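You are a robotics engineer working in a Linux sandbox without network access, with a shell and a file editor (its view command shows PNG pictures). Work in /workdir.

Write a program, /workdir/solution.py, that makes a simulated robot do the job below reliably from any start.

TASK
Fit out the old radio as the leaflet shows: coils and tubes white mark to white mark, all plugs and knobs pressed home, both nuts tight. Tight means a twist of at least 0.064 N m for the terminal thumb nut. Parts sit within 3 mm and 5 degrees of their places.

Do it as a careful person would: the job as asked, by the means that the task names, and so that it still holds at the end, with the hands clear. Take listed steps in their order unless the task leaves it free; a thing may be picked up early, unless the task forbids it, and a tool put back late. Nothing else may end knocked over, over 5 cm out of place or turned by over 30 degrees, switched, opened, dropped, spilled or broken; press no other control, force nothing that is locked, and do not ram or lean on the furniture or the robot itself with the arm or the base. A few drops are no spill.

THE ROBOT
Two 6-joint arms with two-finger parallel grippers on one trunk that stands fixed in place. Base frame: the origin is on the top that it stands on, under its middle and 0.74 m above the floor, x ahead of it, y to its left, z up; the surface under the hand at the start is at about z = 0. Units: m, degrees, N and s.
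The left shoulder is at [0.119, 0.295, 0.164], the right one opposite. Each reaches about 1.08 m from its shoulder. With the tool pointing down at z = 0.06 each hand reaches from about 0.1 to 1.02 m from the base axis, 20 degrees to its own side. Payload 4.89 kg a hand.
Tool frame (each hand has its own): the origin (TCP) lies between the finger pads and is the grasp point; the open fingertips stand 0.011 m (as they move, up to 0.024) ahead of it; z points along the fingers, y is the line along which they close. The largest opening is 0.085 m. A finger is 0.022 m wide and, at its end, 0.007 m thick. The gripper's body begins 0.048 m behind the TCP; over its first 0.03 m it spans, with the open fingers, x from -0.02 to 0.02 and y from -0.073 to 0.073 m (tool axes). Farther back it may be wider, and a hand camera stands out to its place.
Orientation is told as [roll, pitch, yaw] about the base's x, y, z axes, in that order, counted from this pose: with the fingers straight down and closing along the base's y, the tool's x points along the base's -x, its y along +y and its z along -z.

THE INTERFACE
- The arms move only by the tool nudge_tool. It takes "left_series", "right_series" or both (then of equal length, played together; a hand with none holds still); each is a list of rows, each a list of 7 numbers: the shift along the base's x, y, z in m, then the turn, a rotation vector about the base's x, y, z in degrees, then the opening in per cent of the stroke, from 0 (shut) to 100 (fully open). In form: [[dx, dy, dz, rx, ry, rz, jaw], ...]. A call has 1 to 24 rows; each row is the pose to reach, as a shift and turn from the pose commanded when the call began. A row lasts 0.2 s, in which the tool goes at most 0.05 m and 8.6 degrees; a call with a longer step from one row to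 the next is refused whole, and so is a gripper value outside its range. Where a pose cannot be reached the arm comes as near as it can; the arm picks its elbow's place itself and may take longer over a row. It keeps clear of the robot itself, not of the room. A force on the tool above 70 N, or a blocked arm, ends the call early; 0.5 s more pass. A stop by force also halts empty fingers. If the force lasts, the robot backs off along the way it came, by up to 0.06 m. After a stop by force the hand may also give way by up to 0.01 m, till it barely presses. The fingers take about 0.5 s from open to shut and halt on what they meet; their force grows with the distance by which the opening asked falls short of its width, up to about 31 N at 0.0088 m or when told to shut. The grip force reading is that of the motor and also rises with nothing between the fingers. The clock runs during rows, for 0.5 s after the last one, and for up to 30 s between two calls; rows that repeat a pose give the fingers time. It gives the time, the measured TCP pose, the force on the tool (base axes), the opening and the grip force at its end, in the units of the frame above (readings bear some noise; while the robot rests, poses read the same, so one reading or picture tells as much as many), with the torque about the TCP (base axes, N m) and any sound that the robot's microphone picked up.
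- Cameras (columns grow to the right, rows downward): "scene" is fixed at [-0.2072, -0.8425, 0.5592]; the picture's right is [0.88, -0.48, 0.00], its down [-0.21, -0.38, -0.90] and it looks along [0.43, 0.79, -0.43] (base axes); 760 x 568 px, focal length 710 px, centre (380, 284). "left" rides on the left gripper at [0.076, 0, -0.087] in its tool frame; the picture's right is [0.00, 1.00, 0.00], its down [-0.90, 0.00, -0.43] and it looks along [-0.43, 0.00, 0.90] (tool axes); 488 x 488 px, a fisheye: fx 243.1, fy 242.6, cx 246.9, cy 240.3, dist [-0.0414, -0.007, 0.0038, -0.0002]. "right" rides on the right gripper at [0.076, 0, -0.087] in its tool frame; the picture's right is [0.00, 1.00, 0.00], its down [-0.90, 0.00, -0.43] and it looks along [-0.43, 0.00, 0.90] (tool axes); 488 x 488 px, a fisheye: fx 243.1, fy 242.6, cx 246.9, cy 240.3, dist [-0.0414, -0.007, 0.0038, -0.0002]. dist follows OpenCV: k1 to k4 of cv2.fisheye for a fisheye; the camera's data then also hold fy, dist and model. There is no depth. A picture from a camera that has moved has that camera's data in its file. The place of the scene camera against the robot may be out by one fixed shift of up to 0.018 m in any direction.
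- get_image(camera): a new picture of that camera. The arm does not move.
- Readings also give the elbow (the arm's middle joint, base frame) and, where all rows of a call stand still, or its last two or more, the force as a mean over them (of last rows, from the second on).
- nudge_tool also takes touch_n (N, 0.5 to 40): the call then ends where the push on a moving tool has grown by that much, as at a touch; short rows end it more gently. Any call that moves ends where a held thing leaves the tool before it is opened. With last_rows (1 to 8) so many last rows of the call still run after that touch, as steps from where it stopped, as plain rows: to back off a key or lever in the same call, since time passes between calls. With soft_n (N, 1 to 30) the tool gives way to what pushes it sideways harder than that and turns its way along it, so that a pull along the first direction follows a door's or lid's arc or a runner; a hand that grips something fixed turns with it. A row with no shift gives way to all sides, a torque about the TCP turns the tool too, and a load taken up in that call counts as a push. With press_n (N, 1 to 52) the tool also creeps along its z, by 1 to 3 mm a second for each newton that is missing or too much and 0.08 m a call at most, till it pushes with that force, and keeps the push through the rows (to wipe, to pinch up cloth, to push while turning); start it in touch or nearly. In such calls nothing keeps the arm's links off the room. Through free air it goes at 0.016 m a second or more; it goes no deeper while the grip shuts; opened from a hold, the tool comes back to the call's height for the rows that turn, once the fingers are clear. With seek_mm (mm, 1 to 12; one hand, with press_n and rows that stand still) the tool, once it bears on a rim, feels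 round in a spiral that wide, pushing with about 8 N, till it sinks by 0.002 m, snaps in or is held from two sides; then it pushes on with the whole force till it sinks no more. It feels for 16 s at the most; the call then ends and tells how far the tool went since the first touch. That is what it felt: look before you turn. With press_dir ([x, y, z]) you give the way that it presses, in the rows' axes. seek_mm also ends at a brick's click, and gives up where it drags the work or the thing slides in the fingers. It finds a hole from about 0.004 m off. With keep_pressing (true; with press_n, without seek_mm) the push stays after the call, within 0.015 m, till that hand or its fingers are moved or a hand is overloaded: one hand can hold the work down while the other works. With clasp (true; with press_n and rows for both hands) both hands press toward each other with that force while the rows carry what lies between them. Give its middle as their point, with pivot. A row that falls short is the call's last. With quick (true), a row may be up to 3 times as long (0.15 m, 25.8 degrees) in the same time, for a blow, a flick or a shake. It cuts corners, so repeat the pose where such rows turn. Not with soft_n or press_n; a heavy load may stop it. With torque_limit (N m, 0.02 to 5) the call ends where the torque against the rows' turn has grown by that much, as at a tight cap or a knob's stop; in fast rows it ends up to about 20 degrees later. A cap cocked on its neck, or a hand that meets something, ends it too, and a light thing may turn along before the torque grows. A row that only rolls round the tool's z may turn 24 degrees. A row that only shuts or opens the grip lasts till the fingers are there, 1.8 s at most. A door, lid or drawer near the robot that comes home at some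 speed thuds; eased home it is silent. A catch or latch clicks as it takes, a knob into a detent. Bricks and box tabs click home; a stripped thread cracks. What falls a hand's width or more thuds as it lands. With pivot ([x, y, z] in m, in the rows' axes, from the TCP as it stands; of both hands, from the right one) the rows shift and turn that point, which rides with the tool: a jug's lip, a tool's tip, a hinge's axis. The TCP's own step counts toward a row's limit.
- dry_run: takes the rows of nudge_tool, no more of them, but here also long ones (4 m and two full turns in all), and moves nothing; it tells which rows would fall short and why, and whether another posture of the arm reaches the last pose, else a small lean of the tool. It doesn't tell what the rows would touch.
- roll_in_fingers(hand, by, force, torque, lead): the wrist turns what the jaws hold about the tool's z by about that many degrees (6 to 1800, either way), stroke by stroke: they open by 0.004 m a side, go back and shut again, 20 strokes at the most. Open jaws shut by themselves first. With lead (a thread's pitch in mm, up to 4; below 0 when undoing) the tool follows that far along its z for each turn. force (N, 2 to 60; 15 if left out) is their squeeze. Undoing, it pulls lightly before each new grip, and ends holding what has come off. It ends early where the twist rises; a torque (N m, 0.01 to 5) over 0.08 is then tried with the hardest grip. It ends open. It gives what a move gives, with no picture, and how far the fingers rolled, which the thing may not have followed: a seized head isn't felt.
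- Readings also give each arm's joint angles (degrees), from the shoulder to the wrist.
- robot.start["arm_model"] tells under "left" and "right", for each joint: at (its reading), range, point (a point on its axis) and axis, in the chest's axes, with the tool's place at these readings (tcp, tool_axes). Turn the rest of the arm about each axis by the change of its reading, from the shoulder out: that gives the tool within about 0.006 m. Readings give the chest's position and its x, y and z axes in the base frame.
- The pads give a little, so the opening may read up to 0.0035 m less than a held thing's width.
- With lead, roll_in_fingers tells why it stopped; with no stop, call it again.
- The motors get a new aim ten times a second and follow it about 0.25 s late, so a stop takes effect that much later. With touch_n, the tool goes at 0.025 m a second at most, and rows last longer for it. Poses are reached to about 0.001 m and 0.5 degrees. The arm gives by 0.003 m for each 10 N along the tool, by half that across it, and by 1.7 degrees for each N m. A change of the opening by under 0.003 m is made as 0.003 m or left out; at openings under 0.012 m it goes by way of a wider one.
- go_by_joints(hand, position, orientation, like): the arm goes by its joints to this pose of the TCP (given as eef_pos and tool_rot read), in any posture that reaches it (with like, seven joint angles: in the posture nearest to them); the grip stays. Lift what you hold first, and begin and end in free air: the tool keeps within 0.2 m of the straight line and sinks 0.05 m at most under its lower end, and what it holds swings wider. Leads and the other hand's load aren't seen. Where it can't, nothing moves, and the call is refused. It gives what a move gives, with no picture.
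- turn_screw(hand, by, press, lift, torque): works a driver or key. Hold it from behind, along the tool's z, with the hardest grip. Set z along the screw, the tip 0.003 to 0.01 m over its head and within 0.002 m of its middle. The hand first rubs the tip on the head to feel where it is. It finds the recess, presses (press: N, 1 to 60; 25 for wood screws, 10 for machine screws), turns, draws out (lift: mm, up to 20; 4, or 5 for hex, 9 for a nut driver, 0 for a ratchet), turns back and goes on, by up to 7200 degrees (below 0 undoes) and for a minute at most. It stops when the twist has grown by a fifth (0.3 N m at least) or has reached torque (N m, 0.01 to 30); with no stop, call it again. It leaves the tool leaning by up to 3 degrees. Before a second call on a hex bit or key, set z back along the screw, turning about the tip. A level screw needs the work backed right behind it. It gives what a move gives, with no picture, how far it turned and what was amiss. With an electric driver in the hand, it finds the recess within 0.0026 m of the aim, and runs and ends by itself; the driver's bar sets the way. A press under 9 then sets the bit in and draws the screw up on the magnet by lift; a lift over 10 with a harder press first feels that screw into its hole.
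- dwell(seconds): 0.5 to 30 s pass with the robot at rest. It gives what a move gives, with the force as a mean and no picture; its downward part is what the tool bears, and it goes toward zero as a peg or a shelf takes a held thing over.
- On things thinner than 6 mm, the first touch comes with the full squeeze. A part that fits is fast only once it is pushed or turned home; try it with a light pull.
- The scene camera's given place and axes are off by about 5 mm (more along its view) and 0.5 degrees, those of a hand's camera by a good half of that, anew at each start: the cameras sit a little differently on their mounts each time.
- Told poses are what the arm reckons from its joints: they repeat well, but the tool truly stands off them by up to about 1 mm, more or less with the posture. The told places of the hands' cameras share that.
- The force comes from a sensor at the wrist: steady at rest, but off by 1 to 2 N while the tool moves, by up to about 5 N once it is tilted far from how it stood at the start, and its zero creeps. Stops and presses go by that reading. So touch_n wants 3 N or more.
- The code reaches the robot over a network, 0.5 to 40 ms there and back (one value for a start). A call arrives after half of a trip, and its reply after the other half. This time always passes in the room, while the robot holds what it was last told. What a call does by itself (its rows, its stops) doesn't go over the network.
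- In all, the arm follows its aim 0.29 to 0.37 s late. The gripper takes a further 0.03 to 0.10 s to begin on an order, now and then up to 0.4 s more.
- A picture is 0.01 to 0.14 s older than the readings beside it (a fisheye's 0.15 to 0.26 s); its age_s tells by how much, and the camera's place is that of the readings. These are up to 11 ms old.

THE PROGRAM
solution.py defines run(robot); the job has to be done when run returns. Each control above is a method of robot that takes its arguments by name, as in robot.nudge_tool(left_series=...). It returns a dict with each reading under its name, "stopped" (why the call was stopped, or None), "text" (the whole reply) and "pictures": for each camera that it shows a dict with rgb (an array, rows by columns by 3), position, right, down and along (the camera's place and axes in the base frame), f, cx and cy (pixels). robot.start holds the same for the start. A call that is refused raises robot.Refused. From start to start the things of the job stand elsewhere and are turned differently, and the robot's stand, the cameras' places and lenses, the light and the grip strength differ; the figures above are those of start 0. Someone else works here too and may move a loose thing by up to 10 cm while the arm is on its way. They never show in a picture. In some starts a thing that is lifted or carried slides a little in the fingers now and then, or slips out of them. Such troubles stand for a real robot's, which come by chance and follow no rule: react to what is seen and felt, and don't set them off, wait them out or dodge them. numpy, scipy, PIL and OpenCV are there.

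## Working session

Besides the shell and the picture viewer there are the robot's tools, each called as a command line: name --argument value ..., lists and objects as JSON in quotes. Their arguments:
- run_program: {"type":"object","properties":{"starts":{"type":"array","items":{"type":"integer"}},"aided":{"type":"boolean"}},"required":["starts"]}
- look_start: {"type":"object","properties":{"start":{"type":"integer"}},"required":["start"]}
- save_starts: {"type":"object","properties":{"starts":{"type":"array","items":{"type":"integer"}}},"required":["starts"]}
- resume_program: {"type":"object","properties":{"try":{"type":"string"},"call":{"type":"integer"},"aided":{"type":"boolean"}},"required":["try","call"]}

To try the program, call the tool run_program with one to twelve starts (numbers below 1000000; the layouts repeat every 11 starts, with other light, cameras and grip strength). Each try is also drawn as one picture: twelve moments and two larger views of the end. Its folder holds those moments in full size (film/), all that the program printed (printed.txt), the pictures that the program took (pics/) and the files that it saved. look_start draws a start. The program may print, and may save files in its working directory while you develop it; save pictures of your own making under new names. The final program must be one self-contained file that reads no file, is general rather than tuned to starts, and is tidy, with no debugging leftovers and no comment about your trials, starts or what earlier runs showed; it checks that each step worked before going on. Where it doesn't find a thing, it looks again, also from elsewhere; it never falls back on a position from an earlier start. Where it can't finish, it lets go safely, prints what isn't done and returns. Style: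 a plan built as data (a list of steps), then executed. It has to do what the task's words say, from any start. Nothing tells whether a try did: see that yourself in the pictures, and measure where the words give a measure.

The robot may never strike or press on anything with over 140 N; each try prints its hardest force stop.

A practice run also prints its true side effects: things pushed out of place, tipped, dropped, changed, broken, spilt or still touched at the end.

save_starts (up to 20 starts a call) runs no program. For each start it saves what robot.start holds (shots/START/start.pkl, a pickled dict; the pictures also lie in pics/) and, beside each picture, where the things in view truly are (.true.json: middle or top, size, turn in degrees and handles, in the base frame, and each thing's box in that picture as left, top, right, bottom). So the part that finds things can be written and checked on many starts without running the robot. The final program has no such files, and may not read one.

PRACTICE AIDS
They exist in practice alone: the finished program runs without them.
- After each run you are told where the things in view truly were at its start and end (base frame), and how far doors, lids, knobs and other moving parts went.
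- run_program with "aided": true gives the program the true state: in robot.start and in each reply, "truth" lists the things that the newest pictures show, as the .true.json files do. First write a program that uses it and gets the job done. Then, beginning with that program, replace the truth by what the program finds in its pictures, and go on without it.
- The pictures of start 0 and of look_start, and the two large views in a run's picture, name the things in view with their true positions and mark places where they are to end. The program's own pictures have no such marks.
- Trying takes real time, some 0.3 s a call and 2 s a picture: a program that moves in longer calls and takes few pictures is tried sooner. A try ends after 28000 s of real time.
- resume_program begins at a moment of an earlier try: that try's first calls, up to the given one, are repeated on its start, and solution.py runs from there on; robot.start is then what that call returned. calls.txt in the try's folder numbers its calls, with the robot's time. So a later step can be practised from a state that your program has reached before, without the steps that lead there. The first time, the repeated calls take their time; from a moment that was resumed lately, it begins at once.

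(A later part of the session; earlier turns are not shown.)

View /tmp/m.png

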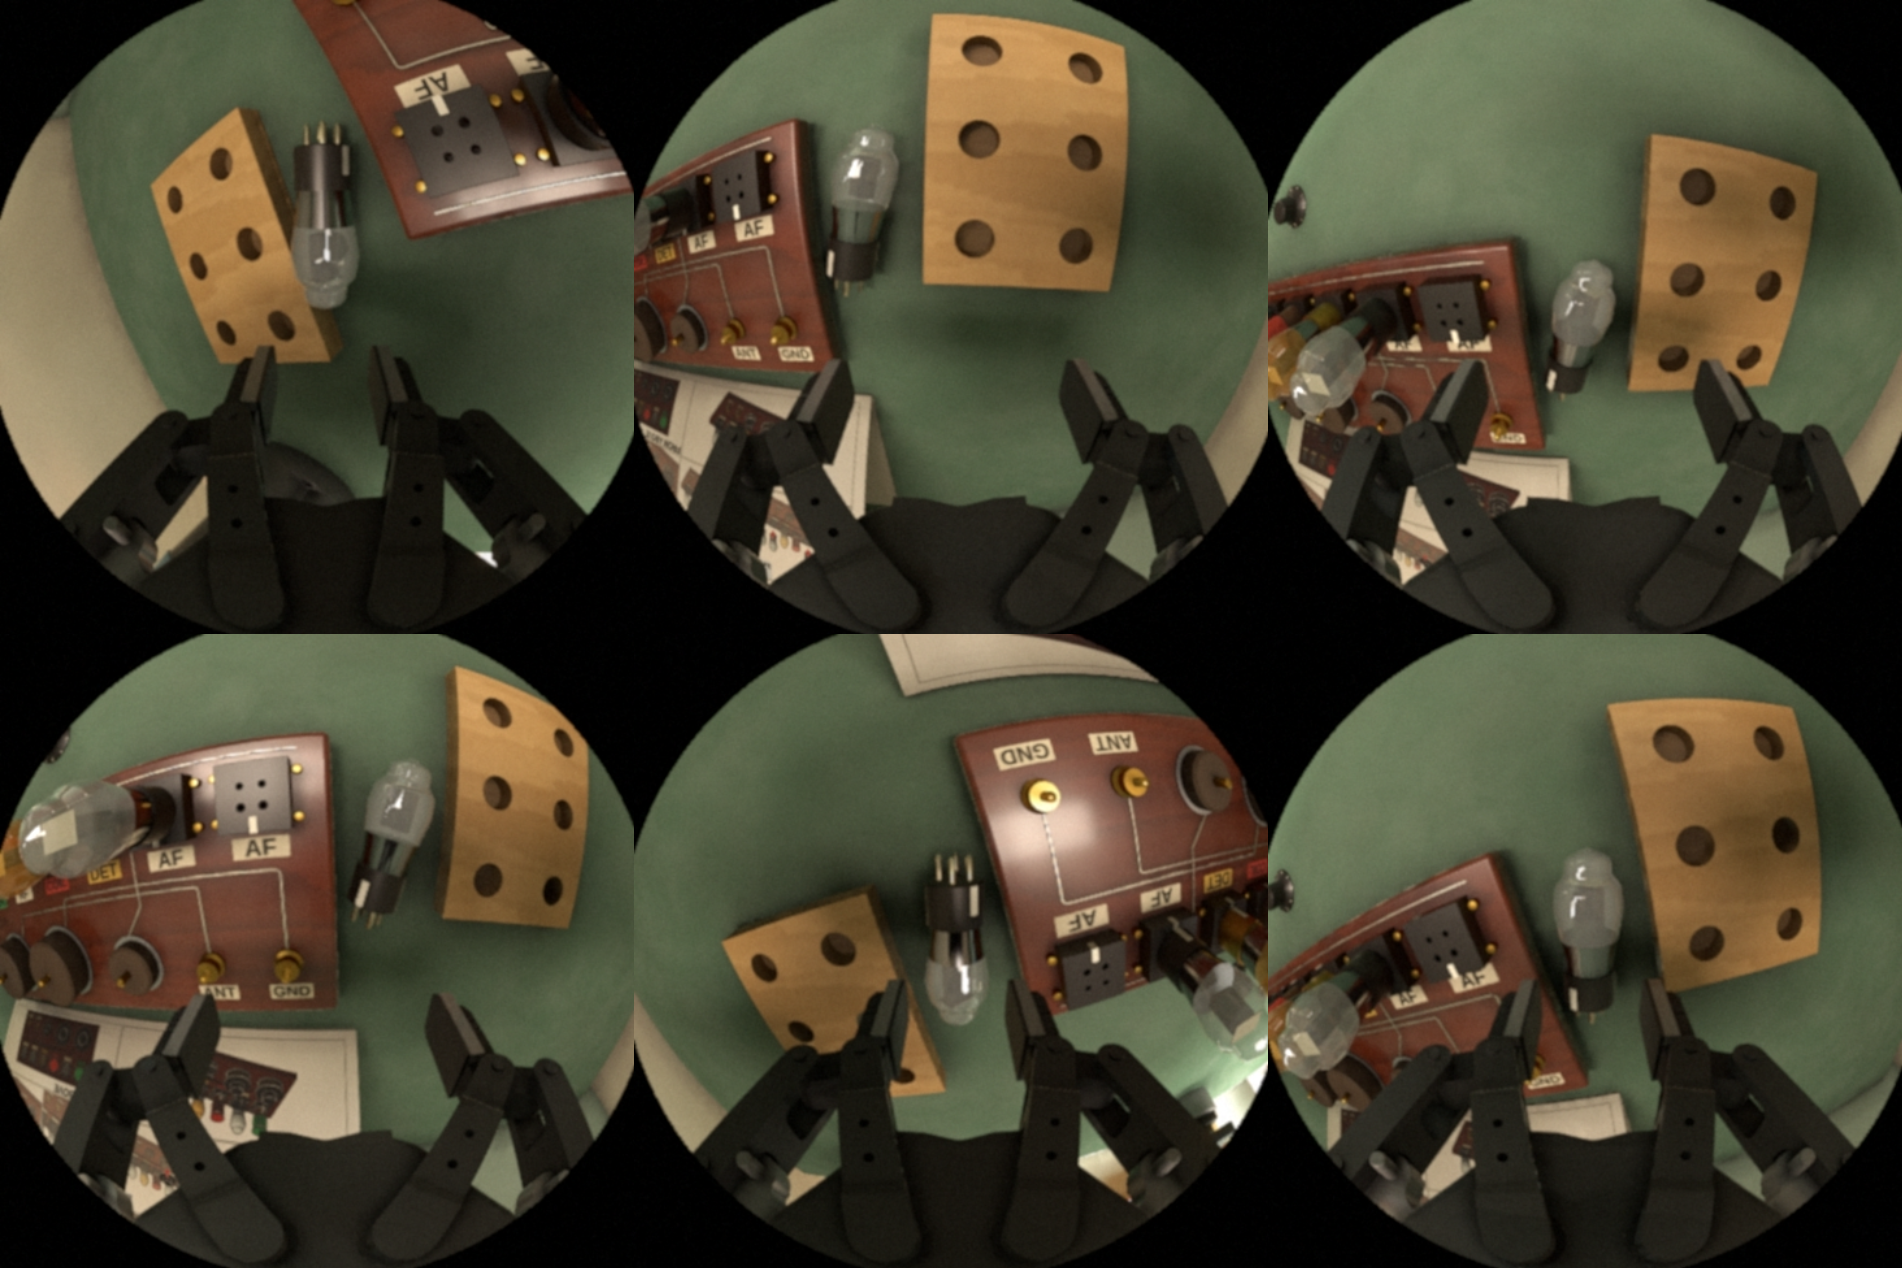

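```bash
cd /workdir; for r in 020_start60 024_start71 024_start80; do echo "#### $r"; n=$(grep -n 'did not get it' runs/$r/log.txt | head -1 | cut -d: -f1); sed -n "$((n-16)),$((n+50))p" runs/$r/log.txt | grep -v "judge\|watch\|settle" | cut -c1-190; done; grep -n "TUBE\b" dev/c2_shapes.py; grep -n "def finger_reach" -A6 dev/*.py | head -12; grep -h "grasp .* w 23.3" runs/02[0-4]*/log.txt | head -30
```

```text
#### 020_start60
364 fit.push.sink.press.rest r t=538.8 [315.1, -173.2, 106.9] [-0.8, 0.1, -89.7] F [-1.0, -0.2, 25.7] g 35.6 28.0 {'press_n': 27.4, 'press_dir': [0, 0, -1], 'soft_n': 2}  snap 
365 fit.push.sink.press r t=539.8 [314.7, -173.3, 106.9] [-0.6, 0.2, -89.7] F [6.1, 2.8, -2.1] g 35.6 27.6    
366 fit.push.withdraw.grip.rest r t=541.7 [314.6, -173.3, 106.9] [-0.5, 0.2, -89.7] F [0.1, 0.8, -0.4] g 45.2 0.1    
367 fit.push.withdraw.glide r t=543.2 [313.2, -174.6, 171.7] [-1.5, 0.2, -89.7] F [0.1, 0.4, -0.5] g 45.2 0.1    
===== amplifier tube in socket 6 wall 920
   grasp amplifier tube left INDIRECT at [318.8, 122.6, 17.3] tilt 30 w 23.3 spare 0.016
368 fetch.pick.approach.approach.travel.make_way.drive r t=546.2 [286.9, -134.8, 388.9] [-1.0, -0.3, -80.9] F [0.6, 0.5, -0.9] g 45.2 0.1    
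369 fetch.pick.approach.approach.travel.drive l t=550.0 [369.9, 93.0, 90.2] [-30.4, 2.5, -165.9] F [0.0, 1.8, -0.2] g 39.2 0.1    
370 fetch.pick.approach.approach.look.rest l t=550.9 [369.7, 93.0, 90.2] [-30.3, 2.5, -165.8] F [-0.3, 1.9, 0.1] g 39.2 0.1    
371 fetch.pick.approach.approach.look IMG left
   fit fetch.pick.approach.approach.confirm.fit_resting sup 0.65 d [0.1, -1.3, 0.7] [-1.8, 0.0, -0.0] cam 
375 fetch.pick.feel l t=556.1 [366.0, 117.6, 45.3] [-30.1, 2.4, -168.0] F [0.0, 2.4, 0.9] g 39.2 0.1 {'touch_n': 6} STOP stopped in row 9 (left hand): the force on the tool changed by as muc
376 fetch.pick.glide l t=557.4 [369.1, 91.2, 89.6] [-30.3, 2.5, -168.0] F [-0.2, 2.4, -0.4] g 39.2 0.1    
!! amplifier tube in socket 6: the fingers did not get it
   fit fetch.pick.choose.search.examine.fit_resting sup 0.61 d [-0.6, -0.0, 0.2] [-0.0, 3.3, -0.0] cam 
   fit fetch.pick.choose.search.examine.fit_resting sup 0.61 d [-0.2, 0.0, 0.1] [0.1, -0.1, -0.0] cam 
   grasp amplifier tube left INDIRECT at [319.3, 123.0, 19.0] tilt 33 w 23.3 spare 0.016
386 fetch.pick.approach.approach.travel.drive l t=576.2 [393.4, 100.9, 91.5] [30.5, 12.0, 23.2] F [-0.3, 2.4, -1.0] g 39.6 0.1    
387 fetch.pick.approach.approach.look.rest l t=577.1 [393.4, 100.9, 91.5] [30.5, 12.0, 23.2] F [-0.4, 2.7, -0.9] g 39.6 0.1    
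388 fetch.pick.approach.approach.look IMG left
   fit fetch.pick.approach.approach.confirm.fit_resting sup 0.63 d [0.0, -0.4, 0.4] [-1.8, 0.1, -0.0] cam 
392 fetch.pick.feel l t=582.5 [369.9, 123.5, 36.5] [30.5, 12.2, 21.6] F [0.0, 2.4, -0.8] g 39.6 0.1 {'touch_n': 6}   
393 fetch.pick.shut.grip.rest l t=584.0 [370.0, 123.5, 36.5] [30.5, 12.2, 21.6] F [0.1, 2.1, -0.8] g 27.2 27.6    
   hold left amplifier tube lay down [85.0, 0.0, 47.7] axis [-0.938, -0.0, -0.347] x 0.0
394 fetch.pick.glide l t=585.7 [369.8, 123.3, 101.9] [30.5, 12.1, 21.6] F [0.2, 2.5, -2.0] g 27.2 27.3    
395 lay_down.travel.drive l t=589.2 [469.4, 319.9, 126.3] [-0.3, 18.3, 89.7] F [0.1, -1.8, -1.0] g 27.2 27.9    
396 lay_down.glide l t=592.3 [469.6, 230.3, 55.2] [-0.1, 18.7, 89.8] F [-0.3, -1.4, -1.4] g 27.2 27.5    
397 lay_down.feel l t=594.8 [470.4, 230.7, 34.7] [-0.3, 19.0, 89.6] F [-1.7, 0.9, 7.8] g 27.2 27.9 {'touch_n': 12}   
398 lay_down.let_go.grip.rest l t=596.8 [470.4, 230.8, 34.8] [-0.3, 19.1, 89.6] F [-0.5, -1.1, -0.9] g 43.6 0.1    
399 lay_down.glide l t=598.3 [468.7, 229.7, 95.2] [0.0, 18.0, 90.3] F [-0.7, -1.0, -0.7] g 43.6 0.0    
   grasp amplifier tube left direct at [470.0, 180.0, 16.7] tilt 2 w 30.2 spare 0.016
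400 fetch.pick.approach.approach.travel.drive l t=600.3 [470.6, 140.3, 91.6] [0.3, -2.3, 90.2] F [-0.1, 0.1, -0.7] g 46.8 0.0    
401 fetch.pick.approach.approach.look.rest l t=601.2 [470.6, 140.3, 91.7] [0.3, -2.2, 90.2] F [-0.1, 0.3, -0.5] g 46.8 0.2    
402 fetch.pick.approach.approach.look IMG left
   fit fetch.pick.approach.approach.confirm.fit_resting sup 0.33 d [0.1, 1.9, -2.1] [5.5, 0.2, 0.0] cam 
#### 024_start71
398 fit.push.sink.press.rest r t=471.2 [315.4, -172.3, 108.4] [-0.6, 0.0, -90.2] F [-1.2, -0.1, 25.6] g 35.1 41.3 {'press_n': 28.0, 'press_dir': [0, 0, -1], 'soft_n': 2}  snap 
399 fit.push.sink.press r t=472.0 [314.8, -172.5, 108.3] [-0.3, 0.1, -90.2] F [6.5, 2.5, -2.1] g 35.1 41.7    
400 fit.push.withdraw.grip.rest r t=473.8 [314.7, -172.4, 108.3] [-0.2, 0.0, -90.2] F [-0.4, -0.1, -0.1] g 44.7 0.1    
401 fit.push.withdraw.glide r t=475.2 [312.9, -173.6, 172.7] [-0.9, -0.5, -90.2] F [0.3, 0.1, -0.4] g 44.7 0.1    
===== amplifier tube in socket 6 wall 919
   grasp amplifier tube left INDIRECT at [319.0, 122.6, 17.8] tilt 30 w 23.3 spare 0.016
403 fetch.pick.approach.approach.travel.make_way.drive r t=477.9 [285.9, -134.4, 388.8] [-0.5, -0.7, -82.5] F [0.0, -0.3, -0.6] g 44.7 0.0    
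405 fetch.pick.approach.approach.travel.drive l t=481.5 [368.6, 92.3, 90.8] [-30.3, 3.1, -166.7] F [-0.5, 0.1, -0.2] g 39.3 0.1    
406 fetch.pick.approach.approach.look.rest l t=482.3 [368.7, 92.7, 90.9] [-30.2, 3.2, -166.6] F [-0.5, -0.6, -0.3] g 39.3 0.1    
407 fetch.pick.approach.approach.look IMG left
   fit fetch.pick.approach.approach.confirm.fit_resting sup 0.72 d [-0.0, -0.7, -0.5] [-0.8, 0.2, 0.0] cam 
411 fetch.pick.feel l t=487.0 [364.6, 117.5, 45.5] [-30.2, 2.8, -167.5] F [-0.2, -0.4, 0.5] g 39.3 0.0 {'touch_n': 6} STOP stopped in row 9 (left hand): the force on the tool changed by as m
412 fetch.pick.glide l t=488.2 [367.9, 91.7, 91.2] [-30.0, 3.4, -167.5] F [-0.1, 0.0, 0.2] g 39.3 0.0    
!! amplifier tube in socket 6: the fingers did not get it
   fit fetch.pick.choose.search.examine.fit_resting sup 0.64 d [-0.3, 0.0, 0.1] [0.1, 2.9, 0.0] cam 
   fit fetch.pick.choose.search.examine.fit_resting sup 0.62 d [0.3, 0.1, -0.4] [0.4, 0.7, -0.0] cam 
   grasp amplifier tube left INDIRECT at [318.6, 123.0, 17.5] tilt 34 w 23.3 spare 0.016
426 fetch.pick.approach.approach.travel.drive l t=505.8 [396.0, 102.0, 87.2] [31.2, 14.7, 24.0] F [-0.9, 0.3, 0.0] g 38.7 0.0    
427 fetch.pick.approach.approach.look.rest l t=506.6 [395.6, 101.5, 87.8] [31.2, 14.8, 24.0] F [-1.2, 0.4, 0.3] g 38.7 0.0    
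428 fetch.pick.approach.approach.look IMG left
   fit fetch.pick.approach.approach.confirm.fit_resting sup 0.59 d [-0.0, -0.5, -0.3] [-1.1, 0.2, 0.0] cam 
432 fetch.pick.feel l t=511.7 [369.3, 125.8, 33.9] [31.0, 14.4, 22.4] F [-0.5, -0.2, 0.6] g 38.7 0.2 {'touch_n': 6}   
433 fetch.pick.shut.grip.rest l t=513.1 [369.7, 125.7, 34.8] [31.2, 14.3, 22.5] F [-0.5, 0.9, 4.0] g 27.3 41.9    
   hold left amplifier tube lay_down [85.7, -0.0, 48.7] axis [-0.94, -0.0, -0.341] x 0.0
434 fetch.pick.glide l t=514.7 [394.5, 99.9, 87.7] [30.9, 14.4, 22.4] F [-0.7, 0.0, -0.4] g 26.4 42.2    
436 lay_down.travel.drive l t=518.2 [469.4, 320.9, 125.4] [-0.3, 17.6, 90.0] F [0.3, -0.8, 0.9] g 26.4 41.6    
437 lay_down l t=523.4 [469.8, 231.6, 57.5] [-0.2, 18.0, 90.0] F [-0.4, 0.1, 0.0] g 26.4 41.6 {'touch_n': 18}   
438 lay_down.feel l t=525.8 [470.6, 232.5, 35.4] [-0.2, 18.2, 89.9] F [-1.3, 2.4, 6.6] g 26.1 42.5 {'touch_n': 12}   
439 lay_down.let_go.grip.rest l t=527.6 [470.6, 232.5, 35.5] [-0.2, 18.3, 89.9] F [0.1, 0.2, 1.1] g 42.3 0.1    
440 lay_down.glide l t=529.0 [470.3, 231.5, 98.8] [-0.4, 17.8, 89.9] F [0.0, -0.5, 0.8] g 42.3 0.0    
   grasp amplifier tube left direct at [470.0, 180.0, 16.7] tilt 2 w 30.2 spare 0.016
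442 fetch.pick.approach.approach.travel.drive l t=530.9 [469.3, 140.0, 89.1] [-0.1, -2.4, 90.3] F [-0.3, -0.4, 0.4] g 46.5 0.0    
443 fetch.pick.approach.approach.look.rest l t=531.7 [469.4, 140.1, 89.1] [-0.1, -2.2, 90.2] F [-0.3, -0.5, 0.7] g 46.5 0.1    
444 fetch.pick.approach.approach.look IMG left
   fit fetch.pick.approach.approach.confirm.fit_resting sup 0.55 d [-0.1, -2.3, -2.0] [2.2, 0.1, 0.0] cam 
#### 024_start80
===== tuning dial on shaft 2 wall 1067
   grasp tuning dial left direct at [232.4, -352.2, 11.8] tilt 0 w 33.7 spare 0.016
482 fetch.pick.approach.approach.travel.make_way.drive r t=551.7 [417.9, -58.9, 346.7] [0.2, -0.1, 93.4] F [-0.1, -0.6, 0.0] g 43.0 0.1    
484 fetch.pick.approach.approach.travel.make_way.drive r t=555.3 [239.2, 2.4, 542.8] [0.1, 0.0, 113.5] F [0.1, -0.3, 0.2] g 43.0 0.1    
486 fetch.pick.approach.approach.travel.drive l t=561.0 [357.6, -277.4, 132.5] [0.4, 0.5, -49.2] F [0.4, 0.3, 0.6] g 50.4 0.0    
487 fetch.pick.approach.approach.travel.drive l t=562.4 [231.7, -352.8, 97.5] [0.4, 0.3, -60.5] F [0.1, 0.6, 0.1] g 50.4 0.1    
488 fetch.pick.approach.approach.look.rest l t=563.2 [232.1, -352.6, 97.7] [0.3, 0.3, -60.4] F [-0.1, 0.6, 0.2] g 50.4 0.1    
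489 fetch.pick.approach.approach.look IMG left
   fit fetch.pick.approach.approach.confirm.fit_resting sup 0.66 d [-0.2, -0.5, -0.0] [0.0, 0.0, 0.0] cam 
493 fetch.pick.feel l t=568.1 [232.4, -353.7, 32.4] [-0.1, 0.0, -59.8] F [-0.2, 0.4, 0.1] g 50.4 0.1 {'touch_n': 6}   
494 fetch.pick.shut.grip.rest l t=569.8 [232.4, -353.7, 32.5] [-0.1, 0.0, -59.8] F [-0.3, 0.4, 0.5] g 0.0 25.2    
495 fetch.pick.shut.grip.rest l t=571.4 [232.4, -353.7, 32.5] [-0.1, 0.0, -59.8] F [-0.4, 0.4, 0.4] g 50.4 0.1    
496 fetch.pick.glide l t=572.8 [232.3, -353.2, 97.4] [-0.1, -0.1, -59.8] F [-0.3, 0.8, -0.1] g 50.4 0.1    
!! tuning dial on shaft 2: the fingers did not get it
   fit fetch.pick.choose.search.examine.fit_resting sup 0.71 d [0.0, -0.1, -0.3] [0.0, 0.0, 0.0] cam 
   grasp tuning dial left direct at [209.0, -292.3, 12.2] tilt 0 w 33.7 spare 0.016
513 fetch.pick.approach.approach.travel.make_way.drive r t=599.3 [-90.0, -112.6, 597.4] [0.2, 0.3, 118.1] F [0.2, -0.3, 0.3] g 85.1 0.0    
514 fetch.pick.approach.approach.travel.make_way.drive r t=601.1 [-183.5, -146.6, 388.8] [0.4, 0.1, 135.1] F [0.2, -0.1, 0.3] g 85.1 0.0    
516 fetch.pick.approach.approach.travel.drive l t=604.5 [208.7, -293.1, 97.0] [0.3, 0.0, -15.1] F [-0.1, 0.7, 0.1] g 50.4 0.1    
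517 fetch.pick.approach.approach.look.rest l t=605.4 [209.0, -293.0, 97.3] [0.2, 0.0, -15.1] F [-0.2, 0.6, 0.1] g 50.4 0.1    
518 fetch.pick.approach.approach.look IMG left
   fit fetch.pick.approach.approach.confirm.fit_resting sup 0.50 d [-0.0, 0.3, 0.0] [0.0, 0.0, 0.0] cam 
522 fetch.pick.feel l t=610.3 [208.6, -291.8, 32.6] [-0.2, 0.1, -15.1] F [0.1, 0.6, 0.2] g 50.4 0.0 {'touch_n': 6}   
523 fetch.pick.shut.grip.rest l t=611.8 [208.7, -291.8, 32.8] [-0.2, 0.1, -14.8] F [0.0, 0.6, 0.3] g 33.9 35.0    
   hold left tuning dial fit [-0.4, -0.0, 33.1] axis [0.002, -0.0, -1.0] x 0.0
524 fetch.pick.glide l t=613.4 [208.5, -291.7, 97.9] [-0.2, 0.1, -14.8] F [-0.3, 0.7, -0.9] g 33.9 34.3    
526 fit.travel.drive l t=616.6 [437.9, -57.0, 141.2] [-0.1, -0.2, -20.9] F [0.1, 0.1, -0.2] g 33.9 33.9    
527 fit.look.rest l t=617.4 [437.7, -57.1, 141.1] [-0.1, -0.2, -20.9] F [0.3, 0.2, -0.1] g 33.9 34.6    
528 fit.look IMG left
   fit fit.refit_radio sup 0.72 d [0.6, 0.2, 0.2] [-0.0, -0.0, 0.3] cam 
   fit fit.check_grip.refit sup 0.58 d [-0.1, 0.0, 0.0] [0.0, -0.3, 0.0] cam 
125:TUBE = round_shape([(0, 15), (24, 15), (24, 12.4), (34, 14.4), (43.2, 16), (52, 17.3), (60, 18.4), (66, 18.3),
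dev/a_core.py:125:def finger_reach(gap):
dev/a_core.py-126-    """How far the fingertips stand ahead of the TCP at an opening."""
dev/a_core.py-127-    return np.interp(gap, [0.0, 0.02, 0.04, 0.06, 0.085], [0.024, 0.0238, 0.0222, 0.0187, 0.011])
dev/a_core.py-128-
dev/a_core.py-129-
dev/a_core.py-130-def hand_balls(gap):
dev/a_core.py-131-    """Balls (x, y, z, radius) in the tool frame that cover the gripper and its camera."""
   grasp amplifier tube left INDIRECT at [326.4, 269.1, 16.7] tilt 30 w 23.3 spare 0.016
   grasp amplifier tube left INDIRECT at [318.8, 122.6, 17.3] tilt 30 w 23.3 spare 0.016
   grasp amplifier tube left INDIRECT at [319.3, 123.0, 19.0] tilt 33 w 23.3 spare 0.016
   grasp amplifier tube left INDIRECT at [381.3, 422.4, 16.1] tilt 2 w 23.3 spare 0.016
   grasp detector tube left INDIRECT at [209.6, 459.3, 16.9] tilt 30 w 23.3 spare 0.016
   grasp amplifier tube left INDIRECT at [326.0, 269.7, 16.9] tilt 30 w 23.3 spare 0.016
   grasp amplifier tube left INDIRECT at [366.5, 260.8, 18.4] tilt 16 w 23.3 spare 0.016
   grasp amplifier tube left INDIRECT at [319.0, 122.6, 17.8] tilt 30 w 23.3 spare 0.016
   grasp amplifier tube left INDIRECT at [318.6, 123.0, 17.5] tilt 34 w 23.3 spare 0.016
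   grasp amplifier tube left INDIRECT at [381.1, 422.1, 17.0] tilt 2 w 23.3 spare 0.016
   grasp detector tube left INDIRECT at [209.7, 458.8, 16.8] tilt 30 w 23.3 spare 0.016
```

```bash
cd /workdir; cat dev/d4_job.py; sed -n '/^def plug/,/^DIAL/p' dev/c2_shapes.py | head -60
```

```text
# ---------------------------------------------------------------------------------------------
# The job
# ---------------------------------------------------------------------------------------------

SEEK, PUSH, FIRM_PUSHES = 9, (23, 28), (34, 45)  # newtons: feeling for the seat, in the fingers, on the top
TWIST, PITCH = 0.11, 0.8  # for the thumb nuts: N m and mm
RUN_DOWN = 1500, 4300  # the least and the most degrees by which a nut turns till it is tight
ABOVE = 0.055
SETBACKS = 6, 20  # a step is given up after so many of one sort, or of all sorts together


@dataclass(eq=False)
class Step:
    """A part of this kind is to go to `seat` in the radio's frame: `start` sets it on, `finish` makes it fast."""
    name: str
    kind: Kind
    seat: np.ndarray
    start: str
    finish: str


@dataclass
class Seated:
    """A part that stands in its seat, the hand that put it there, and how far it has been turned."""
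    part: Part
    hand: str
    tool: np.ndarray
    turned: float = 0.0


def plug_step(kind, socket):
    seat = pose(np.array((*SOCKETS[socket], SOCKET_TOP)) * MM, turn(Z * -90))
    return Step(f"{kind.name} in socket {socket + 1}", kind, seat, "push", "press_home")


def knob_step(kind, shaft):
    at, _, top = DRUMS[shaft]
    return Step(f"{kind.name} on shaft {shaft + 1}", kind, pose(np.array((*at, top + 2.5)) * MM), "push", "press_home")


def nut_step(post):
    seat = pose(np.array((*POSTS[post], COLLAR_TOP)) * MM)
    return Step(f"thumb nut on terminal {post + 1}", THUMB_NUT, seat, "set_on", "tighten")


PLAN = [
    plug_step(GREEN_COIL, 0),
    plug_step(RED_COIL, 2),
    plug_step(DETECTOR, 3),
    plug_step(AMPLIFIER, 1),
    plug_step(AMPLIFIER, 4),
    plug_step(AMPLIFIER, 5),
    knob_step(TUNING_DIAL, 0),
    knob_step(TUNING_DIAL, 1),
    knob_step(FILAMENT_KNOB, 2),
    nut_step(0),
    nut_step(1),
]


class Job:
    """Works through the steps of a plan, checking each one and trying again where it has to."""

    def __init__(self, robot, plan):
        self.body = Body(robot, Room())
        self.scene = Scene(self.body)
        self.handler = Handler(self.body, self.scene)
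        self.to_do, self.seated = list(plan), None

    def wanted(self):
        return [step.kind for step in self.to_do]

    def seat_options(self, step, hand, grip, yaws):
        """The turns of a part about its seat that the hand has room for, best first, each with its way."""
        options = []
        for yaw in yaws:
            tool = self.scene.radio @ spun(step.seat, yaw) @ inverse(grip)
            way = [shifted(tool, ABOVE * Z), tool]
            way += [spun(tool, swing) for swing in (-150, 0, 150)] if step.finish == "tighten" else []
            leeway = self.body.leeway(hand, way, step.kind.width * MM + 0.01, ["radio"])
            if leeway > -0.003:
                options.append((apart(self.body.aim[hand], tool)[1] - 20000 * min(leeway, 0.015), yaw, way))
        return [option[1:] for option in sorted(options, key=lambda option: option[0])]

    def fetch(self, step):
        """Pick up a part for the step. A plug is picked up by the hand that will not fit it."""
        grip = inverse(top_grip(step.kind))
        fitters = [hand for hand in HANDS if len(self.seat_options(step, hand, grip, range(0, 360, 15))) > 1]
        self.handler.suitable = [other(hand) if step.kind.base else hand for hand in fitters] or HANDS
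        self.handler.pick(step.kind, self.wanted())

    def check_grip(self, view):
        """See in the hand's own view whether the part has slid in the fingers, and allow for it."""
        hold = self.handler.hold
        if hold.kind.base:
            grip, support = self.handler.refit([view], [0.003] * 3 + [4, 4, 0])
            eye, tip = CAMERA_MOUNT[:3, 3], hold.kind.tip(hold.grip)
            sight = hold.kind.tip(grip) - eye
            slip = eye + sight * (tip - eye)[2] / sight[2] - tip
            if support > 0.48 and norm(slip) > 0.002:
                hold.grip = swung(hold.grip, np.degrees(np.cross(Z, slip) / (tip[2] - PINCH)))
        else:
            grip, support = self.handler.refit([view], [0.002, 0.0002, 0.001, 0, 2, 0])
            if support > 0.3 and apart(grip, hold.grip)[0] > 0.0012:
                hold.grip = grip

    def fit(self, step):
        """Carry the held part over its seat, look, and set it on."""
        body, scene, hold = self.body, self.scene, self.handler.hold
        hand, kind = hold.hand, hold.kind
        options = self.seat_options(step, hand, hold.grip, [0] if kind.base else range(0, 360, 15))
        if not options:
            hold.stage = "hand_back" if kind.base else "lay_down"
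            return
        yaw, way = options[0]
        body.travel(hand, way[0], way[1:])
        view = scene.look(hand)
        if not scene.refit_radio(view):
            scene.find_radio()
            raise Trouble("the radio is not where it was seen")
        self.check_grip(view)
        tool = scene.radio @ spun(step.seat, yaw) @ inverse(hold.grip)
        hold.stage, body.heard = "inspect" if kind.base else "lay_down", ""
        try:
            body.settle(hand, shifted(tool, 0.02 * Z), kind.tip(hold.grip))
            getattr(self, step.start)(step, hand, tool)
        finally:
            if self.handler.hold:
                body.glide(hand, shifted(body.aim[hand], 0.04 * Z), 0.04)

    def leave(self, step, hand, tool):
        """From now on the held part counts as standing in its seat."""
        self.handler.give_up()
        self.seated = Seated(Part(step.kind, self.scene.radio @ step.seat), hand, tool)
        self.scene.add(self.seated.part, self.scene.fitted)

    def done(self, step):
        self.to_do.remove(step)
        self.seated = None

    def withdraw(self, hand, width):
        """Open the fingers a little and lift them off the part."""
        self.body.grip(hand, max(self.body.gap(hand), width + 0.009))
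        self.body.glide(hand, shifted(self.body.aim[hand], HOVER * Z))

    def push(self, step, hand, tool):
        """Push a plug or a knob onto its seat; `tool` is where the hand is when it is home."""
        body, plug = self.body, bool(step.kind.base)
        force = float(np.clip(body.squeeze(hand), *PUSH))
        left = body.feel(hand, tool, 5, 0.01)
        for seek in (left > 0.005 and not plug, True):
            if seek:
                body.press(hand, SEEK, seek_mm=3)
            left = body.sink(hand, force, tool[2, 3])
            if body.snapped() or left < 0.007:
                break
        home = body.snapped() and left < 0.006
        if not home and (left > 0.008 or (plug and not body.held_down(hand))):
            raise Trouble("it does not go on its seat")
        self.leave(step, hand, tool)
        if home:
            self.done(step)
        self.withdraw(hand, step.kind.width * MM)

    def press_home(self, step):
        """Press on the top of the seated part with the shut fingers; returns whether it went home."""
        body, hand = self.body, self.seated.hand
        top = apply(self.seated.part.place, Z * (step.kind.length + finger_reach(0)))
        tool = frame(top, -Z, self.seated.tool[:3, 0])
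        body.travel(hand, shifted(tool, 0.04 * Z), [tool])
        body.grip(hand, 0)
        body.settle(hand, shifted(tool, 0.015 * Z))
        body.feel(hand, shifted(tool, -0.004 * Z), 5, 0.015)
        for force in FIRM_PUSHES:
            left = body.sink(hand, force, top[2])
            if body.snapped():
                break
        body.glide(hand, shifted(tool, 0.04 * Z))
        return -0.004 < left < (0.0035 if body.snapped() else 0.002)

    def set_on(self, step, hand, tool):
        """Set a nut on its post; `tool` is where the hand is when the nut is tight."""
        body, hold = self.body, self.handler.hold
        left = body.feel(hand, tool, 4, 0.008)
        for way in ({"soft_n": 2}, {"seek_mm": 3}):
            if left > 0.0065:
                left = body.press(hand, SEEK, **way) - tool[2, 3]
        if left < 0.002:
            hold.grip = hold.kind.reversed(hold.grip)
            raise Trouble("its thread does not catch, so it is turned over")
        if left > 0.0095:
            raise Trouble("it does not go on its post")
        self.leave(step, hand, tool)

    def return_to_seat(self, step):
        """Bring the open fingers round the seated part again, unless they are there."""
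        body, hand, tool = self.body, self.seated.hand, shifted(self.seated.tool, 0.004 * Z)
        if apart(body.tool(hand), tool)[0] > 0.012:
            body.grip(hand, step.kind.width * MM + 0.014)
            body.travel(hand, shifted(tool, ABOVE * Z), [tool])
            body.settle(hand, shifted(tool, 0.04 * Z))
            body.feel(hand, tool)

    def tighten(self, step):
        """Turn the seated nut till the twist is there twice in a row; returns whether it has run down."""
        seated, stops = self.seated, 0
        self.return_to_seat(step)
        for _ in range(10):
            turned, stopped = self.body.roll(seated.hand, 720, PITCH, torque=TWIST)
            seated.turned += turned
            stops = stops + 1 if "rose to the torque" in stopped else 0
            if stops == 2 or seated.turned > RUN_DOWN[1]:
                break
        tight = stops == 2 and seated.turned > RUN_DOWN[0]
        if tight:
            self.withdraw(seated.hand, step.kind.width * MM)
        return tight

    def take_back(self, step):
        """Take a part that cannot be made fast off its seat again."""
        body, handler, seated, kind = self.body, self.handler, self.seated, step.kind
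        self.return_to_seat(step)
        there = handler.shut(seated.hand, kind.width * MM)
        for _ in range(5):
            if not (there and step.finish == "tighten" and body.held_down(seated.hand)):
                break
            seated.turned -= abs(body.roll(seated.hand, -720, -PITCH, torque=2 * TWIST)[0])
            body.grip(seated.hand, 0)
        if body.slide(seated.hand, shifted(body.aim[seated.hand], 0.04 * Z), 0.02, touch_n=30):
            self.withdraw(seated.hand, kind.width * MM)
            raise Trouble("it neither goes home nor comes off")
        self.scene.forget(seated.part)
        self.seated = None
        if there:
            handler.note(seated.hand, kind, inverse(top_grip(kind)), "inspect" if kind.base else "lay_down")
        else:
            handler.lost_at = seated.part.place
        raise Trouble("it did not go home")

    def advance(self, step):
        """Do the next thing that the step needs."""
        handler = self.handler
        handler.notice_loss()
        if not self.scene.surveyed:
            self.scene.survey(self.wanted())
        elif self.seated:
            if getattr(self, step.finish)(step):
                self.done(step)
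            else:
                self.take_back(step)
        elif handler.hold is None:
            self.fetch(step)
        elif handler.hold.stage == "fit":
            self.fit(step)
        else:
            getattr(handler, handler.hold.stage)()

    def carry_out(self, step):
        """Returns whether the step was done."""
        setbacks, self.handler.failed = [], []
        for _ in range(5 * SETBACKS[1]):
            try:
                self.advance(step)
            except Trouble as trouble:
                print(f"{step.name}: {trouble}")
                setbacks.append(str(trouble))
                if setbacks.count(setbacks[-1]) == SETBACKS[0] or len(setbacks) == SETBACKS[1]:
                    break
            if step not in self.to_do:
                break
        return step not in self.to_do

    def clear_away(self):
        """Lay down what is still held and raise both hands."""
        handler = self.handler
        for _ in range(4):
            try:
                handler.notice_loss()
                if handler.hold and handler.hold.kind.base and handler.hold.stage in ("inspect", "fit", "hand_back"):
                    handler.hand_back()
                if handler.hold:
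                    handler.lay_down()
                for hand in HANDS:
                    self.body.park(hand)
                return
            except Trouble as trouble:
                print(f"Clearing away: {trouble}")


def run(robot):
    job = Job(robot, PLAN)
    for step in PLAN:
        if not job.carry_out(step):
            break
    job.clear_away()
    for step in job.to_do:
        print(f"Not done: {step.name}")
    if not job.to_do:
        print("The radio is fitted out.")
```

```bash
cd /workdir; for r in 024_start78 024_start74; do echo "#### $r"; grep -n '^!!' runs/$r/log.txt; for n in $(grep -n 'does not go on its seat' runs/$r/log.txt | cut -d: -f1); do sed -n "$((n-24)),$((n))p" runs/$r/log.txt | grep -v "judge\|watch\|settle\|face.spin\|look" | cut -c1-230; echo; done; done; n=$(grep -n 'does not go on its seat' runs/024_start78/log.txt | tail -1| cut -d: -f1);  sed -n "$((n)),$((n+62))p" runs/024_start78/log.txt | grep -v "judge\|watch\|settle\|face.spin\|look" | cut -c1-230
```

```text
#### 024_start78
328:!! detector tube in socket 4: it does not go on its seat
598:!! amplifier tube in socket 6: it does not go on its seat
648:!! amplifier tube in socket 6: it does not go on its seat
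734:!! tuning dial on shaft 2: the right hand fell short of its aim
869:!! The radio is fitted out.
241 inspect.glide l t=281.4 [329.1, 64.7, 277.4] [0.0, -45.1, -90.0] F [-1.7, 0.3, -1.0] g 84.9 0.1    
   fit inspect.<genexpr>.fitted sup 0.72 d [0.1, -0.0, -0.2] [0.0, -0.0, -2.4] cam [0.27, -0.29, 0.8, -0.01, -0.01, 0.02]
   fit inspect.<genexpr>.fitted sup 0.78 d [0.1, -0.1, -0.2] [0.3, 0.4, -1.9] cam [0.25, -0.19, 0.49, 0.0, 0.0, 0.0]
   hold right detector tube fit [-1.3, 0.3, 66.6] axis [-0.005, -0.011, -1.0] x 52.5
243 fit.travel.make_way.drive l t=283.9 [371.9, 228.1, 389.3] [-0.2, -0.4, -86.0] F [0.2, -0.1, -0.1] g 84.9 0.1    
245 fit.travel.drive r t=288.6 [350.9, -10.8, 161.9] [-1.3, -0.2, 130.3] F [-0.1, 0.2, 0.2] g 35.1 36.9    
   fit fit.refit_radio sup 0.80 d [-0.2, -0.1, 0.1] [0.0, 0.0, 0.0] cam 
   fit fit.check_grip.refit sup 0.51 d [1.2, 0.3, 3.2] [-3.1, 0.9, 0.0] cam 
   home tool [351.4, -9.7, 107.6]
251 fit.push.feel r t=294.4 [351.6, -9.2, 121.0] [-0.3, -0.4, 130.3] F [0.1, 0.5, 0.8] g 35.1 36.9 {'touch_n': 5} STOP stopped in row 7 (right hand): the force on the tool changed by as much as was asked; the commanded pose now l 
252 fit.push.sink.press.rest r t=297.5 [351.1, -9.5, 120.9] [-0.8, -0.3, 130.3] F [-1.5, -1.8, 28.5] g 35.1 37.1 {'press_n': 28.0, 'press_dir': [0, 0, -1], 'soft_n': 2}   
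253 fit.push.sink.press r t=298.4 [350.4, -10.3, 121.0] [-0.6, -0.2, 130.3] F [3.0, 1.9, -0.6] g 35.1 37.2    
254 fit.push.press.rest r t=315.6 [352.1, -10.9, 119.3] [-0.3, -0.3, 126.7] F [2.9, -1.6, 7.3] g 35.1 36.6 {'press_n': 9, 'press_dir': [0, 0, -1], 'seek_mm': 3}   the right tool went since the first touch: [0.0026, 0.0, -0.0018]
255 fit.push.press r t=316.5 [352.2, -10.9, 119.4] [-0.2, -0.4, 127.7] F [2.6, -1.0, 0.8] g 35.1 37.4    
256 fit.push.sink.press.rest r t=319.6 [352.7, -10.8, 118.8] [0.1, -0.5, 126.4] F [-0.4, -0.1, 29.5] g 35.1 37.2 {'press_n': 28.0, 'press_dir': [0, 0, -1], 'soft_n': 2}   
257 fit.push.sink.press r t=320.5 [352.2, -11.0, 119.4] [-0.2, -0.4, 126.7] F [3.5, 3.4, 0.8] g 35.1 36.6    
258 fit.glide r t=322.4 [350.4, -12.0, 158.1] [0.6, -0.3, 126.8] F [-0.1, -0.3, -0.2] g 35.1 36.9    
!! detector tube in socket 4: it does not go on its seat

487 inspect.glide l t=590.3 [329.7, 60.6, 281.0] [-0.1, -41.1, -90.9] F [-1.3, 0.5, -0.9] g 84.9 0.1    
   fit inspect.<genexpr>.fitted sup 0.69 d [0.0, 0.0, -0.1] [-0.0, -0.1, 0.3] cam [0.07, -0.02, 0.08, -0.03, 0.01, -0.02]
   fit inspect.<genexpr>.fitted sup 0.70 d [-0.4, 0.0, -0.1] [-0.1, -0.7, 1.8] cam [0.33, -0.12, 0.33, -0.0, 0.0, -0.0]
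   hold right amplifier tube fit [-2.4, 0.9, 66.8] axis [-0.001, -0.021, -1.0] x -56.3
489 fit.travel.drive r t=595.8 [456.0, -33.6, 161.1] [-1.8, 0.9, 21.7] F [0.4, -0.1, -0.4] g 35.7 36.6    
   fit fit.refit_radio sup 0.78 d [0.0, 0.0, -0.1] [0.0, 0.0, 0.0] cam 
   fit fit.check_grip.refit sup 0.49 d [0.5, -1.7, 2.1] [-0.5, -0.3, 0.0] cam 
   home tool [457.6, -32.4, 107.6]
495 fit.push.feel r t=601.4 [457.4, -32.3, 121.6] [-1.0, -0.1, 21.9] F [0.0, 0.4, 0.8] g 35.7 36.9 {'touch_n': 5} STOP stopped in row 6 (right hand): the force on the tool changed by as much as was asked; the commanded pose now l 
496 fit.push.sink.press.rest r t=604.5 [460.2, -31.6, 121.2] [-1.1, -0.6, 21.8] F [1.6, -0.7, 27.5] g 35.7 37.0 {'press_n': 28.0, 'press_dir': [0, 0, -1], 'soft_n': 2}   
497 fit.push.sink.press r t=605.4 [458.2, -32.5, 121.2] [-1.1, -0.1, 21.8] F [1.2, 1.7, 4.6] g 35.7 36.8    
498 fit.push.press.rest r t=622.2 [460.4, -32.3, 120.0] [-1.6, 1.1, 22.7] F [-2.3, -3.3, 8.0] g 35.7 36.6 {'press_n': 9, 'press_dir': [0, 0, -1], 'seek_mm': 3}   the right tool went since the first touch: [0.0024, 0.0005, -0.0014]
499 fit.push.press r t=623.1 [460.9, -32.1, 120.0] [-1.6, 1.2, 22.7] F [-1.7, -3.2, 6.0] g 35.7 36.5    
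500 fit.push.sink.press.rest r t=626.2 [462.1, -32.1, 119.7] [-1.3, -0.1, 23.5] F [0.4, -1.9, 27.4] g 35.7 37.5 {'press_n': 28.0, 'press_dir': [0, 0, -1], 'soft_n': 2}   
501 fit.push.sink.press r t=627.1 [461.6, -32.2, 119.8] [-1.3, 0.2, 23.4] F [1.7, -0.7, 7.4] g 35.7 36.3    
502 fit.glide r t=628.8 [459.7, -32.8, 156.6] [-1.1, 0.3, 23.4] F [-0.2, -0.2, -0.8] g 35.7 36.7    
!! amplifier tube in socket 6: it does not go on its seat

531 inspect.glide l t=655.9 [329.5, 64.5, 278.0] [-0.2, -45.0, -89.8] F [-1.6, 0.2, -1.3] g 84.9 0.0    
   fit inspect.<genexpr>.fitted sup 0.63 d [0.1, -0.0, 0.3] [-0.1, -0.4, -0.2] cam [-0.06, 0.02, -0.18, -0.03, -0.01, 0.02]
   fit inspect.<genexpr>.fitted sup 0.69 d [-2.6, -0.5, -0.2] [2.0, 1.6, -0.6] cam [2.1, -0.15, 0.41, 0.0, 0.02, 0.0]
   hold right amplifier tube fit [-2.3, 4.4, 66.4] axis [0.008, -0.041, -0.999] x -45.6
533 fit.travel.drive r t=661.4 [459.9, -34.3, 161.8] [-2.6, 0.3, 32.2] F [-0.2, 0.3, -0.1] g 35.1 36.0    
   fit fit.refit_radio sup 0.82 d [0.3, -0.2, -0.1] [0.0, 0.0, 0.0] cam 
   fit fit.check_grip.refit sup 0.61 d [0.5, 0.3, 3.1] [-0.4, 1.5, -0.0] cam 
   home tool [459.6, -34.5, 107.3]
539 fit.push.feel r t=666.9 [459.8, -34.2, 121.5] [-2.2, 0.5, 32.2] F [-0.5, -0.1, 1.1] g 35.1 36.8 {'touch_n': 5} STOP stopped in row 6 (right hand): the force on the tool changed by as much as was asked; the commanded pose now l
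540 fit.push.sink.press.rest r t=670.0 [461.0, -32.8, 121.7] [-2.6, 0.5, 32.2] F [-2.3, -0.2, 29.5] g 35.1 36.2 {'press_n': 28.0, 'press_dir': [0, 0, -1], 'soft_n': 2}   
541 fit.push.sink.press r t=670.9 [459.3, -33.9, 119.9] [-2.3, 1.1, 32.2] F [-0.3, 0.5, -0.8] g 35.1 36.9    
542 fit.push.press.rest r t=682.1 [461.7, -35.3, 112.8] [-0.7, 1.8, 32.7] F [-0.8, 0.4, 0.7] g 35.1 36.0 {'press_n': 9, 'press_dir': [0, 0, -1], 'seek_mm': 3} STOP stopped in row 12 (right hand): it sank and bears again, or is hel
543 fit.push.press r t=682.9 [461.5, -35.1, 112.9] [-0.8, 1.8, 32.7] F [-0.4, 0.2, -3.1] g 35.1 36.1    
544 fit.push.sink.press.rest r t=686.0 [461.9, -34.4, 112.7] [-1.0, 1.6, 32.7] F [-0.2, -2.0, 26.2] g 35.1 36.3 {'press_n': 28.0, 'press_dir': [0, 0, -1], 'soft_n': 2}   
545 fit.push.sink.press r t=686.9 [460.9, -35.6, 113.0] [-0.8, 1.7, 32.7] F [2.1, 1.4, 0.9] g 35.1 35.9    
546 fit.push.held_down r t=688.6 [459.4, -36.2, 120.4] [-0.8, 2.3, 32.8] F [1.1, -0.3, -0.3] g 35.1 35.6 {'touch_n': 5}   
547 fit.glide r t=690.5 [459.8, -35.7, 160.1] [-0.7, 2.4, 32.8] F [-0.3, -0.2, -0.9] g 35.1 36.0    
!! amplifier tube in socket 6: it does not go on its seat

#### 024_start74
261:!! red coil in socket 3: it does not go on its seat
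773:!! The radio is fitted out.
   hold right red coil fit [-3.2, 1.3, 54.6] axis [0.024, -0.012, -1.0] x -79.2
180 fit.travel.make_way.drive l t=197.6 [371.6, 228.2, 389.0] [0.2, -0.2, -84.5] F [0.3, 0.0, 0.2] g 84.9 0.1    
182 fit.travel.drive r t=203.0 [276.4, -19.9, 150.9] [-0.4, 2.2, -14.7] F [0.7, 0.3, 0.6] g 34.5 32.8    
183 fit.travel.drive r t=203.8 [275.5, -19.5, 149.9] [-1.2, 1.6, -18.4] F [0.0, 0.4, -0.1] g 34.5 32.6    
   fit fit.refit_radio sup 0.58 d [0.1, -0.2, -0.1] [-0.0, 0.0, -0.0] cam 
   fit fit.check_grip.refit sup 0.54 d [1.5, 0.3, -0.6] [0.2, -0.8, 0.0] cam 
   home tool [276.6, -18.3, 95.5]
189 fit.push.feel r t=208.8 [277.1, -19.0, 110.5] [-0.7, 1.6, -18.4] F [0.7, 0.5, 0.3] g 34.5 32.3 {'touch_n': 5} STOP stopped in row 5 (right hand): the force on the tool changed by as much as was asked; the commanded pose now l 
190 fit.push.sink.press.rest r t=211.8 [277.9, -19.1, 109.3] [-0.7, 0.8, -18.4] F [0.5, -1.6, 26.9] g 35.7 31.7 {'press_n': 28.0, 'press_dir': [0, 0, -1], 'soft_n': 2}   
191 fit.push.sink.press r t=212.6 [277.2, -20.1, 109.7] [-1.0, 0.9, -18.4] F [0.8, 1.0, 2.6] g 34.8 32.6    
192 fit.push.sink.press.rest r t=215.6 [277.1, -20.1, 108.9] [-0.8, 0.7, -18.4] F [0.5, -1.1, 27.4] g 35.7 31.0 {'press_n': 28.0, 'press_dir': [0, 0, -1], 'soft_n': 2}   
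193 fit.push.sink.press r t=216.4 [276.1, -21.3, 109.2] [-1.0, 0.9, -18.4] F [1.4, 1.5, 3.3] g 34.8 32.2    
194 fit.push.press.rest r t=233.4 [278.8, -21.4, 108.5] [-1.0, 1.2, -19.0] F [-1.4, 2.3, 7.4] g 35.1 32.0 {'press_n': 9, 'press_dir': [0, 0, -1], 'seek_mm': 3}   the right tool went since the first touch: [0.0029, -0.0002, -0.0008
195 fit.push.press r t=234.3 [278.9, -21.7, 108.6] [-1.1, 1.3, -18.5] F [-1.6, 2.1, 4.4] g 35.1 32.7    
196 fit.push.sink.press.rest r t=237.3 [278.3, -22.0, 107.4] [-0.8, 0.7, -18.5] F [-0.7, -0.7, 26.7] g 35.1 31.4 {'press_n': 28.0, 'press_dir': [0, 0, -1], 'soft_n': 2}   
197 fit.push.sink.press r t=238.1 [276.9, -22.9, 107.5] [-1.2, 1.0, -18.5] F [0.1, 0.4, 5.9] g 35.1 31.8    
198 fit.push.sink.press.rest r t=241.1 [276.7, -22.8, 107.1] [-0.8, 0.8, -18.5] F [-0.7, 0.0, 27.0] g 35.1 31.9 {'press_n': 28.0, 'press_dir': [0, 0, -1], 'soft_n': 2}   
199 fit.push.sink.press r t=241.8 [275.9, -23.8, 107.3] [-1.0, 0.9, -18.5] F [1.8, 2.0, 7.2] g 35.1 31.5    
200 fit.glide r t=243.6 [275.3, -24.2, 145.0] [-1.3, 1.1, -18.5] F [0.6, 0.4, 0.5] g 35.1 31.2    
!! red coil in socket 3: it does not go on its seat

!! amplifier tube in socket 6: it does not go on its seat
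549 inspect.present.travel.drive r t=694.1 [328.9, -46.3, 245.6] [-0.1, -44.4, 89.9] F [2.7, -0.8, -0.6] g 35.1 35.7    
551 inspect.present.travel.drive l t=695.6 [329.4, 28.5, 241.9] [-0.3, -44.9, -89.8] F [-1.5, 0.9, -0.2] g 84.9 0.1    
   fit inspect.fitted sup 0.69 d [-1.3, 2.1, 0.3] [-0.8, 1.8, -0.0] cam [0.09, 0.09, -0.32, -0.03, 0.0, -0.0]
576 inspect.glide l t=717.9 [329.0, 64.5, 277.8] [-0.2, -45.0, -89.8] F [-1.8, 0.6, -1.1] g 84.9 0.1    
   fit inspect.<genexpr>.fitted sup 0.71 d [0.1, 0.0, 0.0] [0.1, -0.2, -0.4] cam [0.07, 0.11, -0.19, -0.04, 0.0, -0.0]
   fit inspect.<genexpr>.fitted sup 0.75 d [0.2, 0.4, -0.1] [0.3, -0.8, -1.1] cam [-0.21, 0.11, -0.14, -0.01, -0.0, -0.0]
   hold right amplifier tube fit [-4.7, 3.9, 66.1] axis [0.019, -0.069, -0.997] x -45.1
578 fit.travel.make_way.drive l t=720.5 [371.3, 228.2, 389.4] [-0.1, -0.1, -85.8] F [-0.1, -0.3, -0.3] g 84.9 0.1    
580 fit.travel.drive r t=726.0 [460.2, -31.5, 181.7] [-3.0, 1.5, 32.1] F [0.4, -0.4, -0.2] g 35.1 36.0    
581 fit.travel.drive r t=726.9 [455.5, -33.4, 161.6] [-3.9, 1.6, 32.9] F [-0.3, 0.1, -0.5] g 35.1 35.3    
   fit fit.refit_radio sup 0.79 d [-0.0, 0.4, 0.3] [-0.0, -0.0, -0.0] cam 
   fit fit.check_grip.refit sup 0.54 d [1.1, -0.7, 0.8] [0.9, -0.4, -0.0] cam 
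   home tool [457.0, -33.0, 107.3]
587 fit.push.feel r t=732.7 [457.3, -32.6, 118.9] [-4.1, 1.5, 32.7] F [-0.6, 0.5, -0.4] g 35.1 36.2 {'touch_n': 5} STOP stopped in row 7 (right hand): the force on the tool changed by as much as was asked; the commanded pose now l
588 fit.push.sink.press.rest r t=735.8 [457.3, -33.0, 108.2] [-4.0, 0.6, 32.7] F [-2.1, -1.4, 27.7] g 35.1 36.3 {'press_n': 28.0, 'press_dir': [0, 0, -1], 'soft_n': 2}  snap 
589 fit.push.sink.press r t=736.6 [457.0, -33.3, 108.2] [-3.9, 0.5, 32.7] F [3.8, 3.2, 0.8] g 35.1 36.2    
590 fit.push.withdraw.grip.rest r t=738.5 [457.0, -33.4, 108.2] [-3.9, 0.5, 32.7] F [0.3, 0.5, 0.3] g 44.4 0.1    
591 fit.push.withdraw.glide r t=740.0 [455.5, -33.7, 172.9] [-3.9, 1.6, 32.7] F [-0.4, -0.5, -0.6] g 44.4 0.0    
===== tuning dial on shaft 1 wall 1416
   grasp tuning dial right direct at [362.3, -371.7, 12.2] tilt 0 w 33.7 spare 0.016
593 fetch.pick.approach.approach.travel.drive r t=743.4 [361.1, -371.9, 97.5] [0.0, 1.1, 30.1] F [0.1, 0.2, -0.3] g 49.5 0.1    
   fit fetch.pick.approach.approach.confirm.fit_resting sup 0.33 d [0.1, 0.9, -0.1] [0.0, 0.0, 0.0] cam 
599 fetch.pick.feel r t=749.4 [362.2, -370.9, 32.2] [0.2, 0.1, 30.2] F [0.0, 0.3, -0.2] g 49.5 0.1 {'touch_n': 6}   
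600 fetch.pick.shut.grip.rest r t=750.9 [362.2, -370.9, 32.2] [0.2, 0.1, 30.2] F [0.1, 0.2, -0.1] g 33.6 38.7    
   hold right tuning dial fit [-0.3, -0.0, 32.5] axis [0.002, 0.0, -1.0] x 0.0
601 fetch.pick.glide r t=752.6 [362.0, -371.0, 97.7] [0.3, 0.2, 30.2] F [0.1, -0.1, -0.7] g 33.6 39.5    
603 fit.travel.drive r t=755.5 [177.6, -68.1, 140.9] [0.0, 0.4, 33.0] F [-0.1, -0.2, -0.2] g 33.6 38.8    
```

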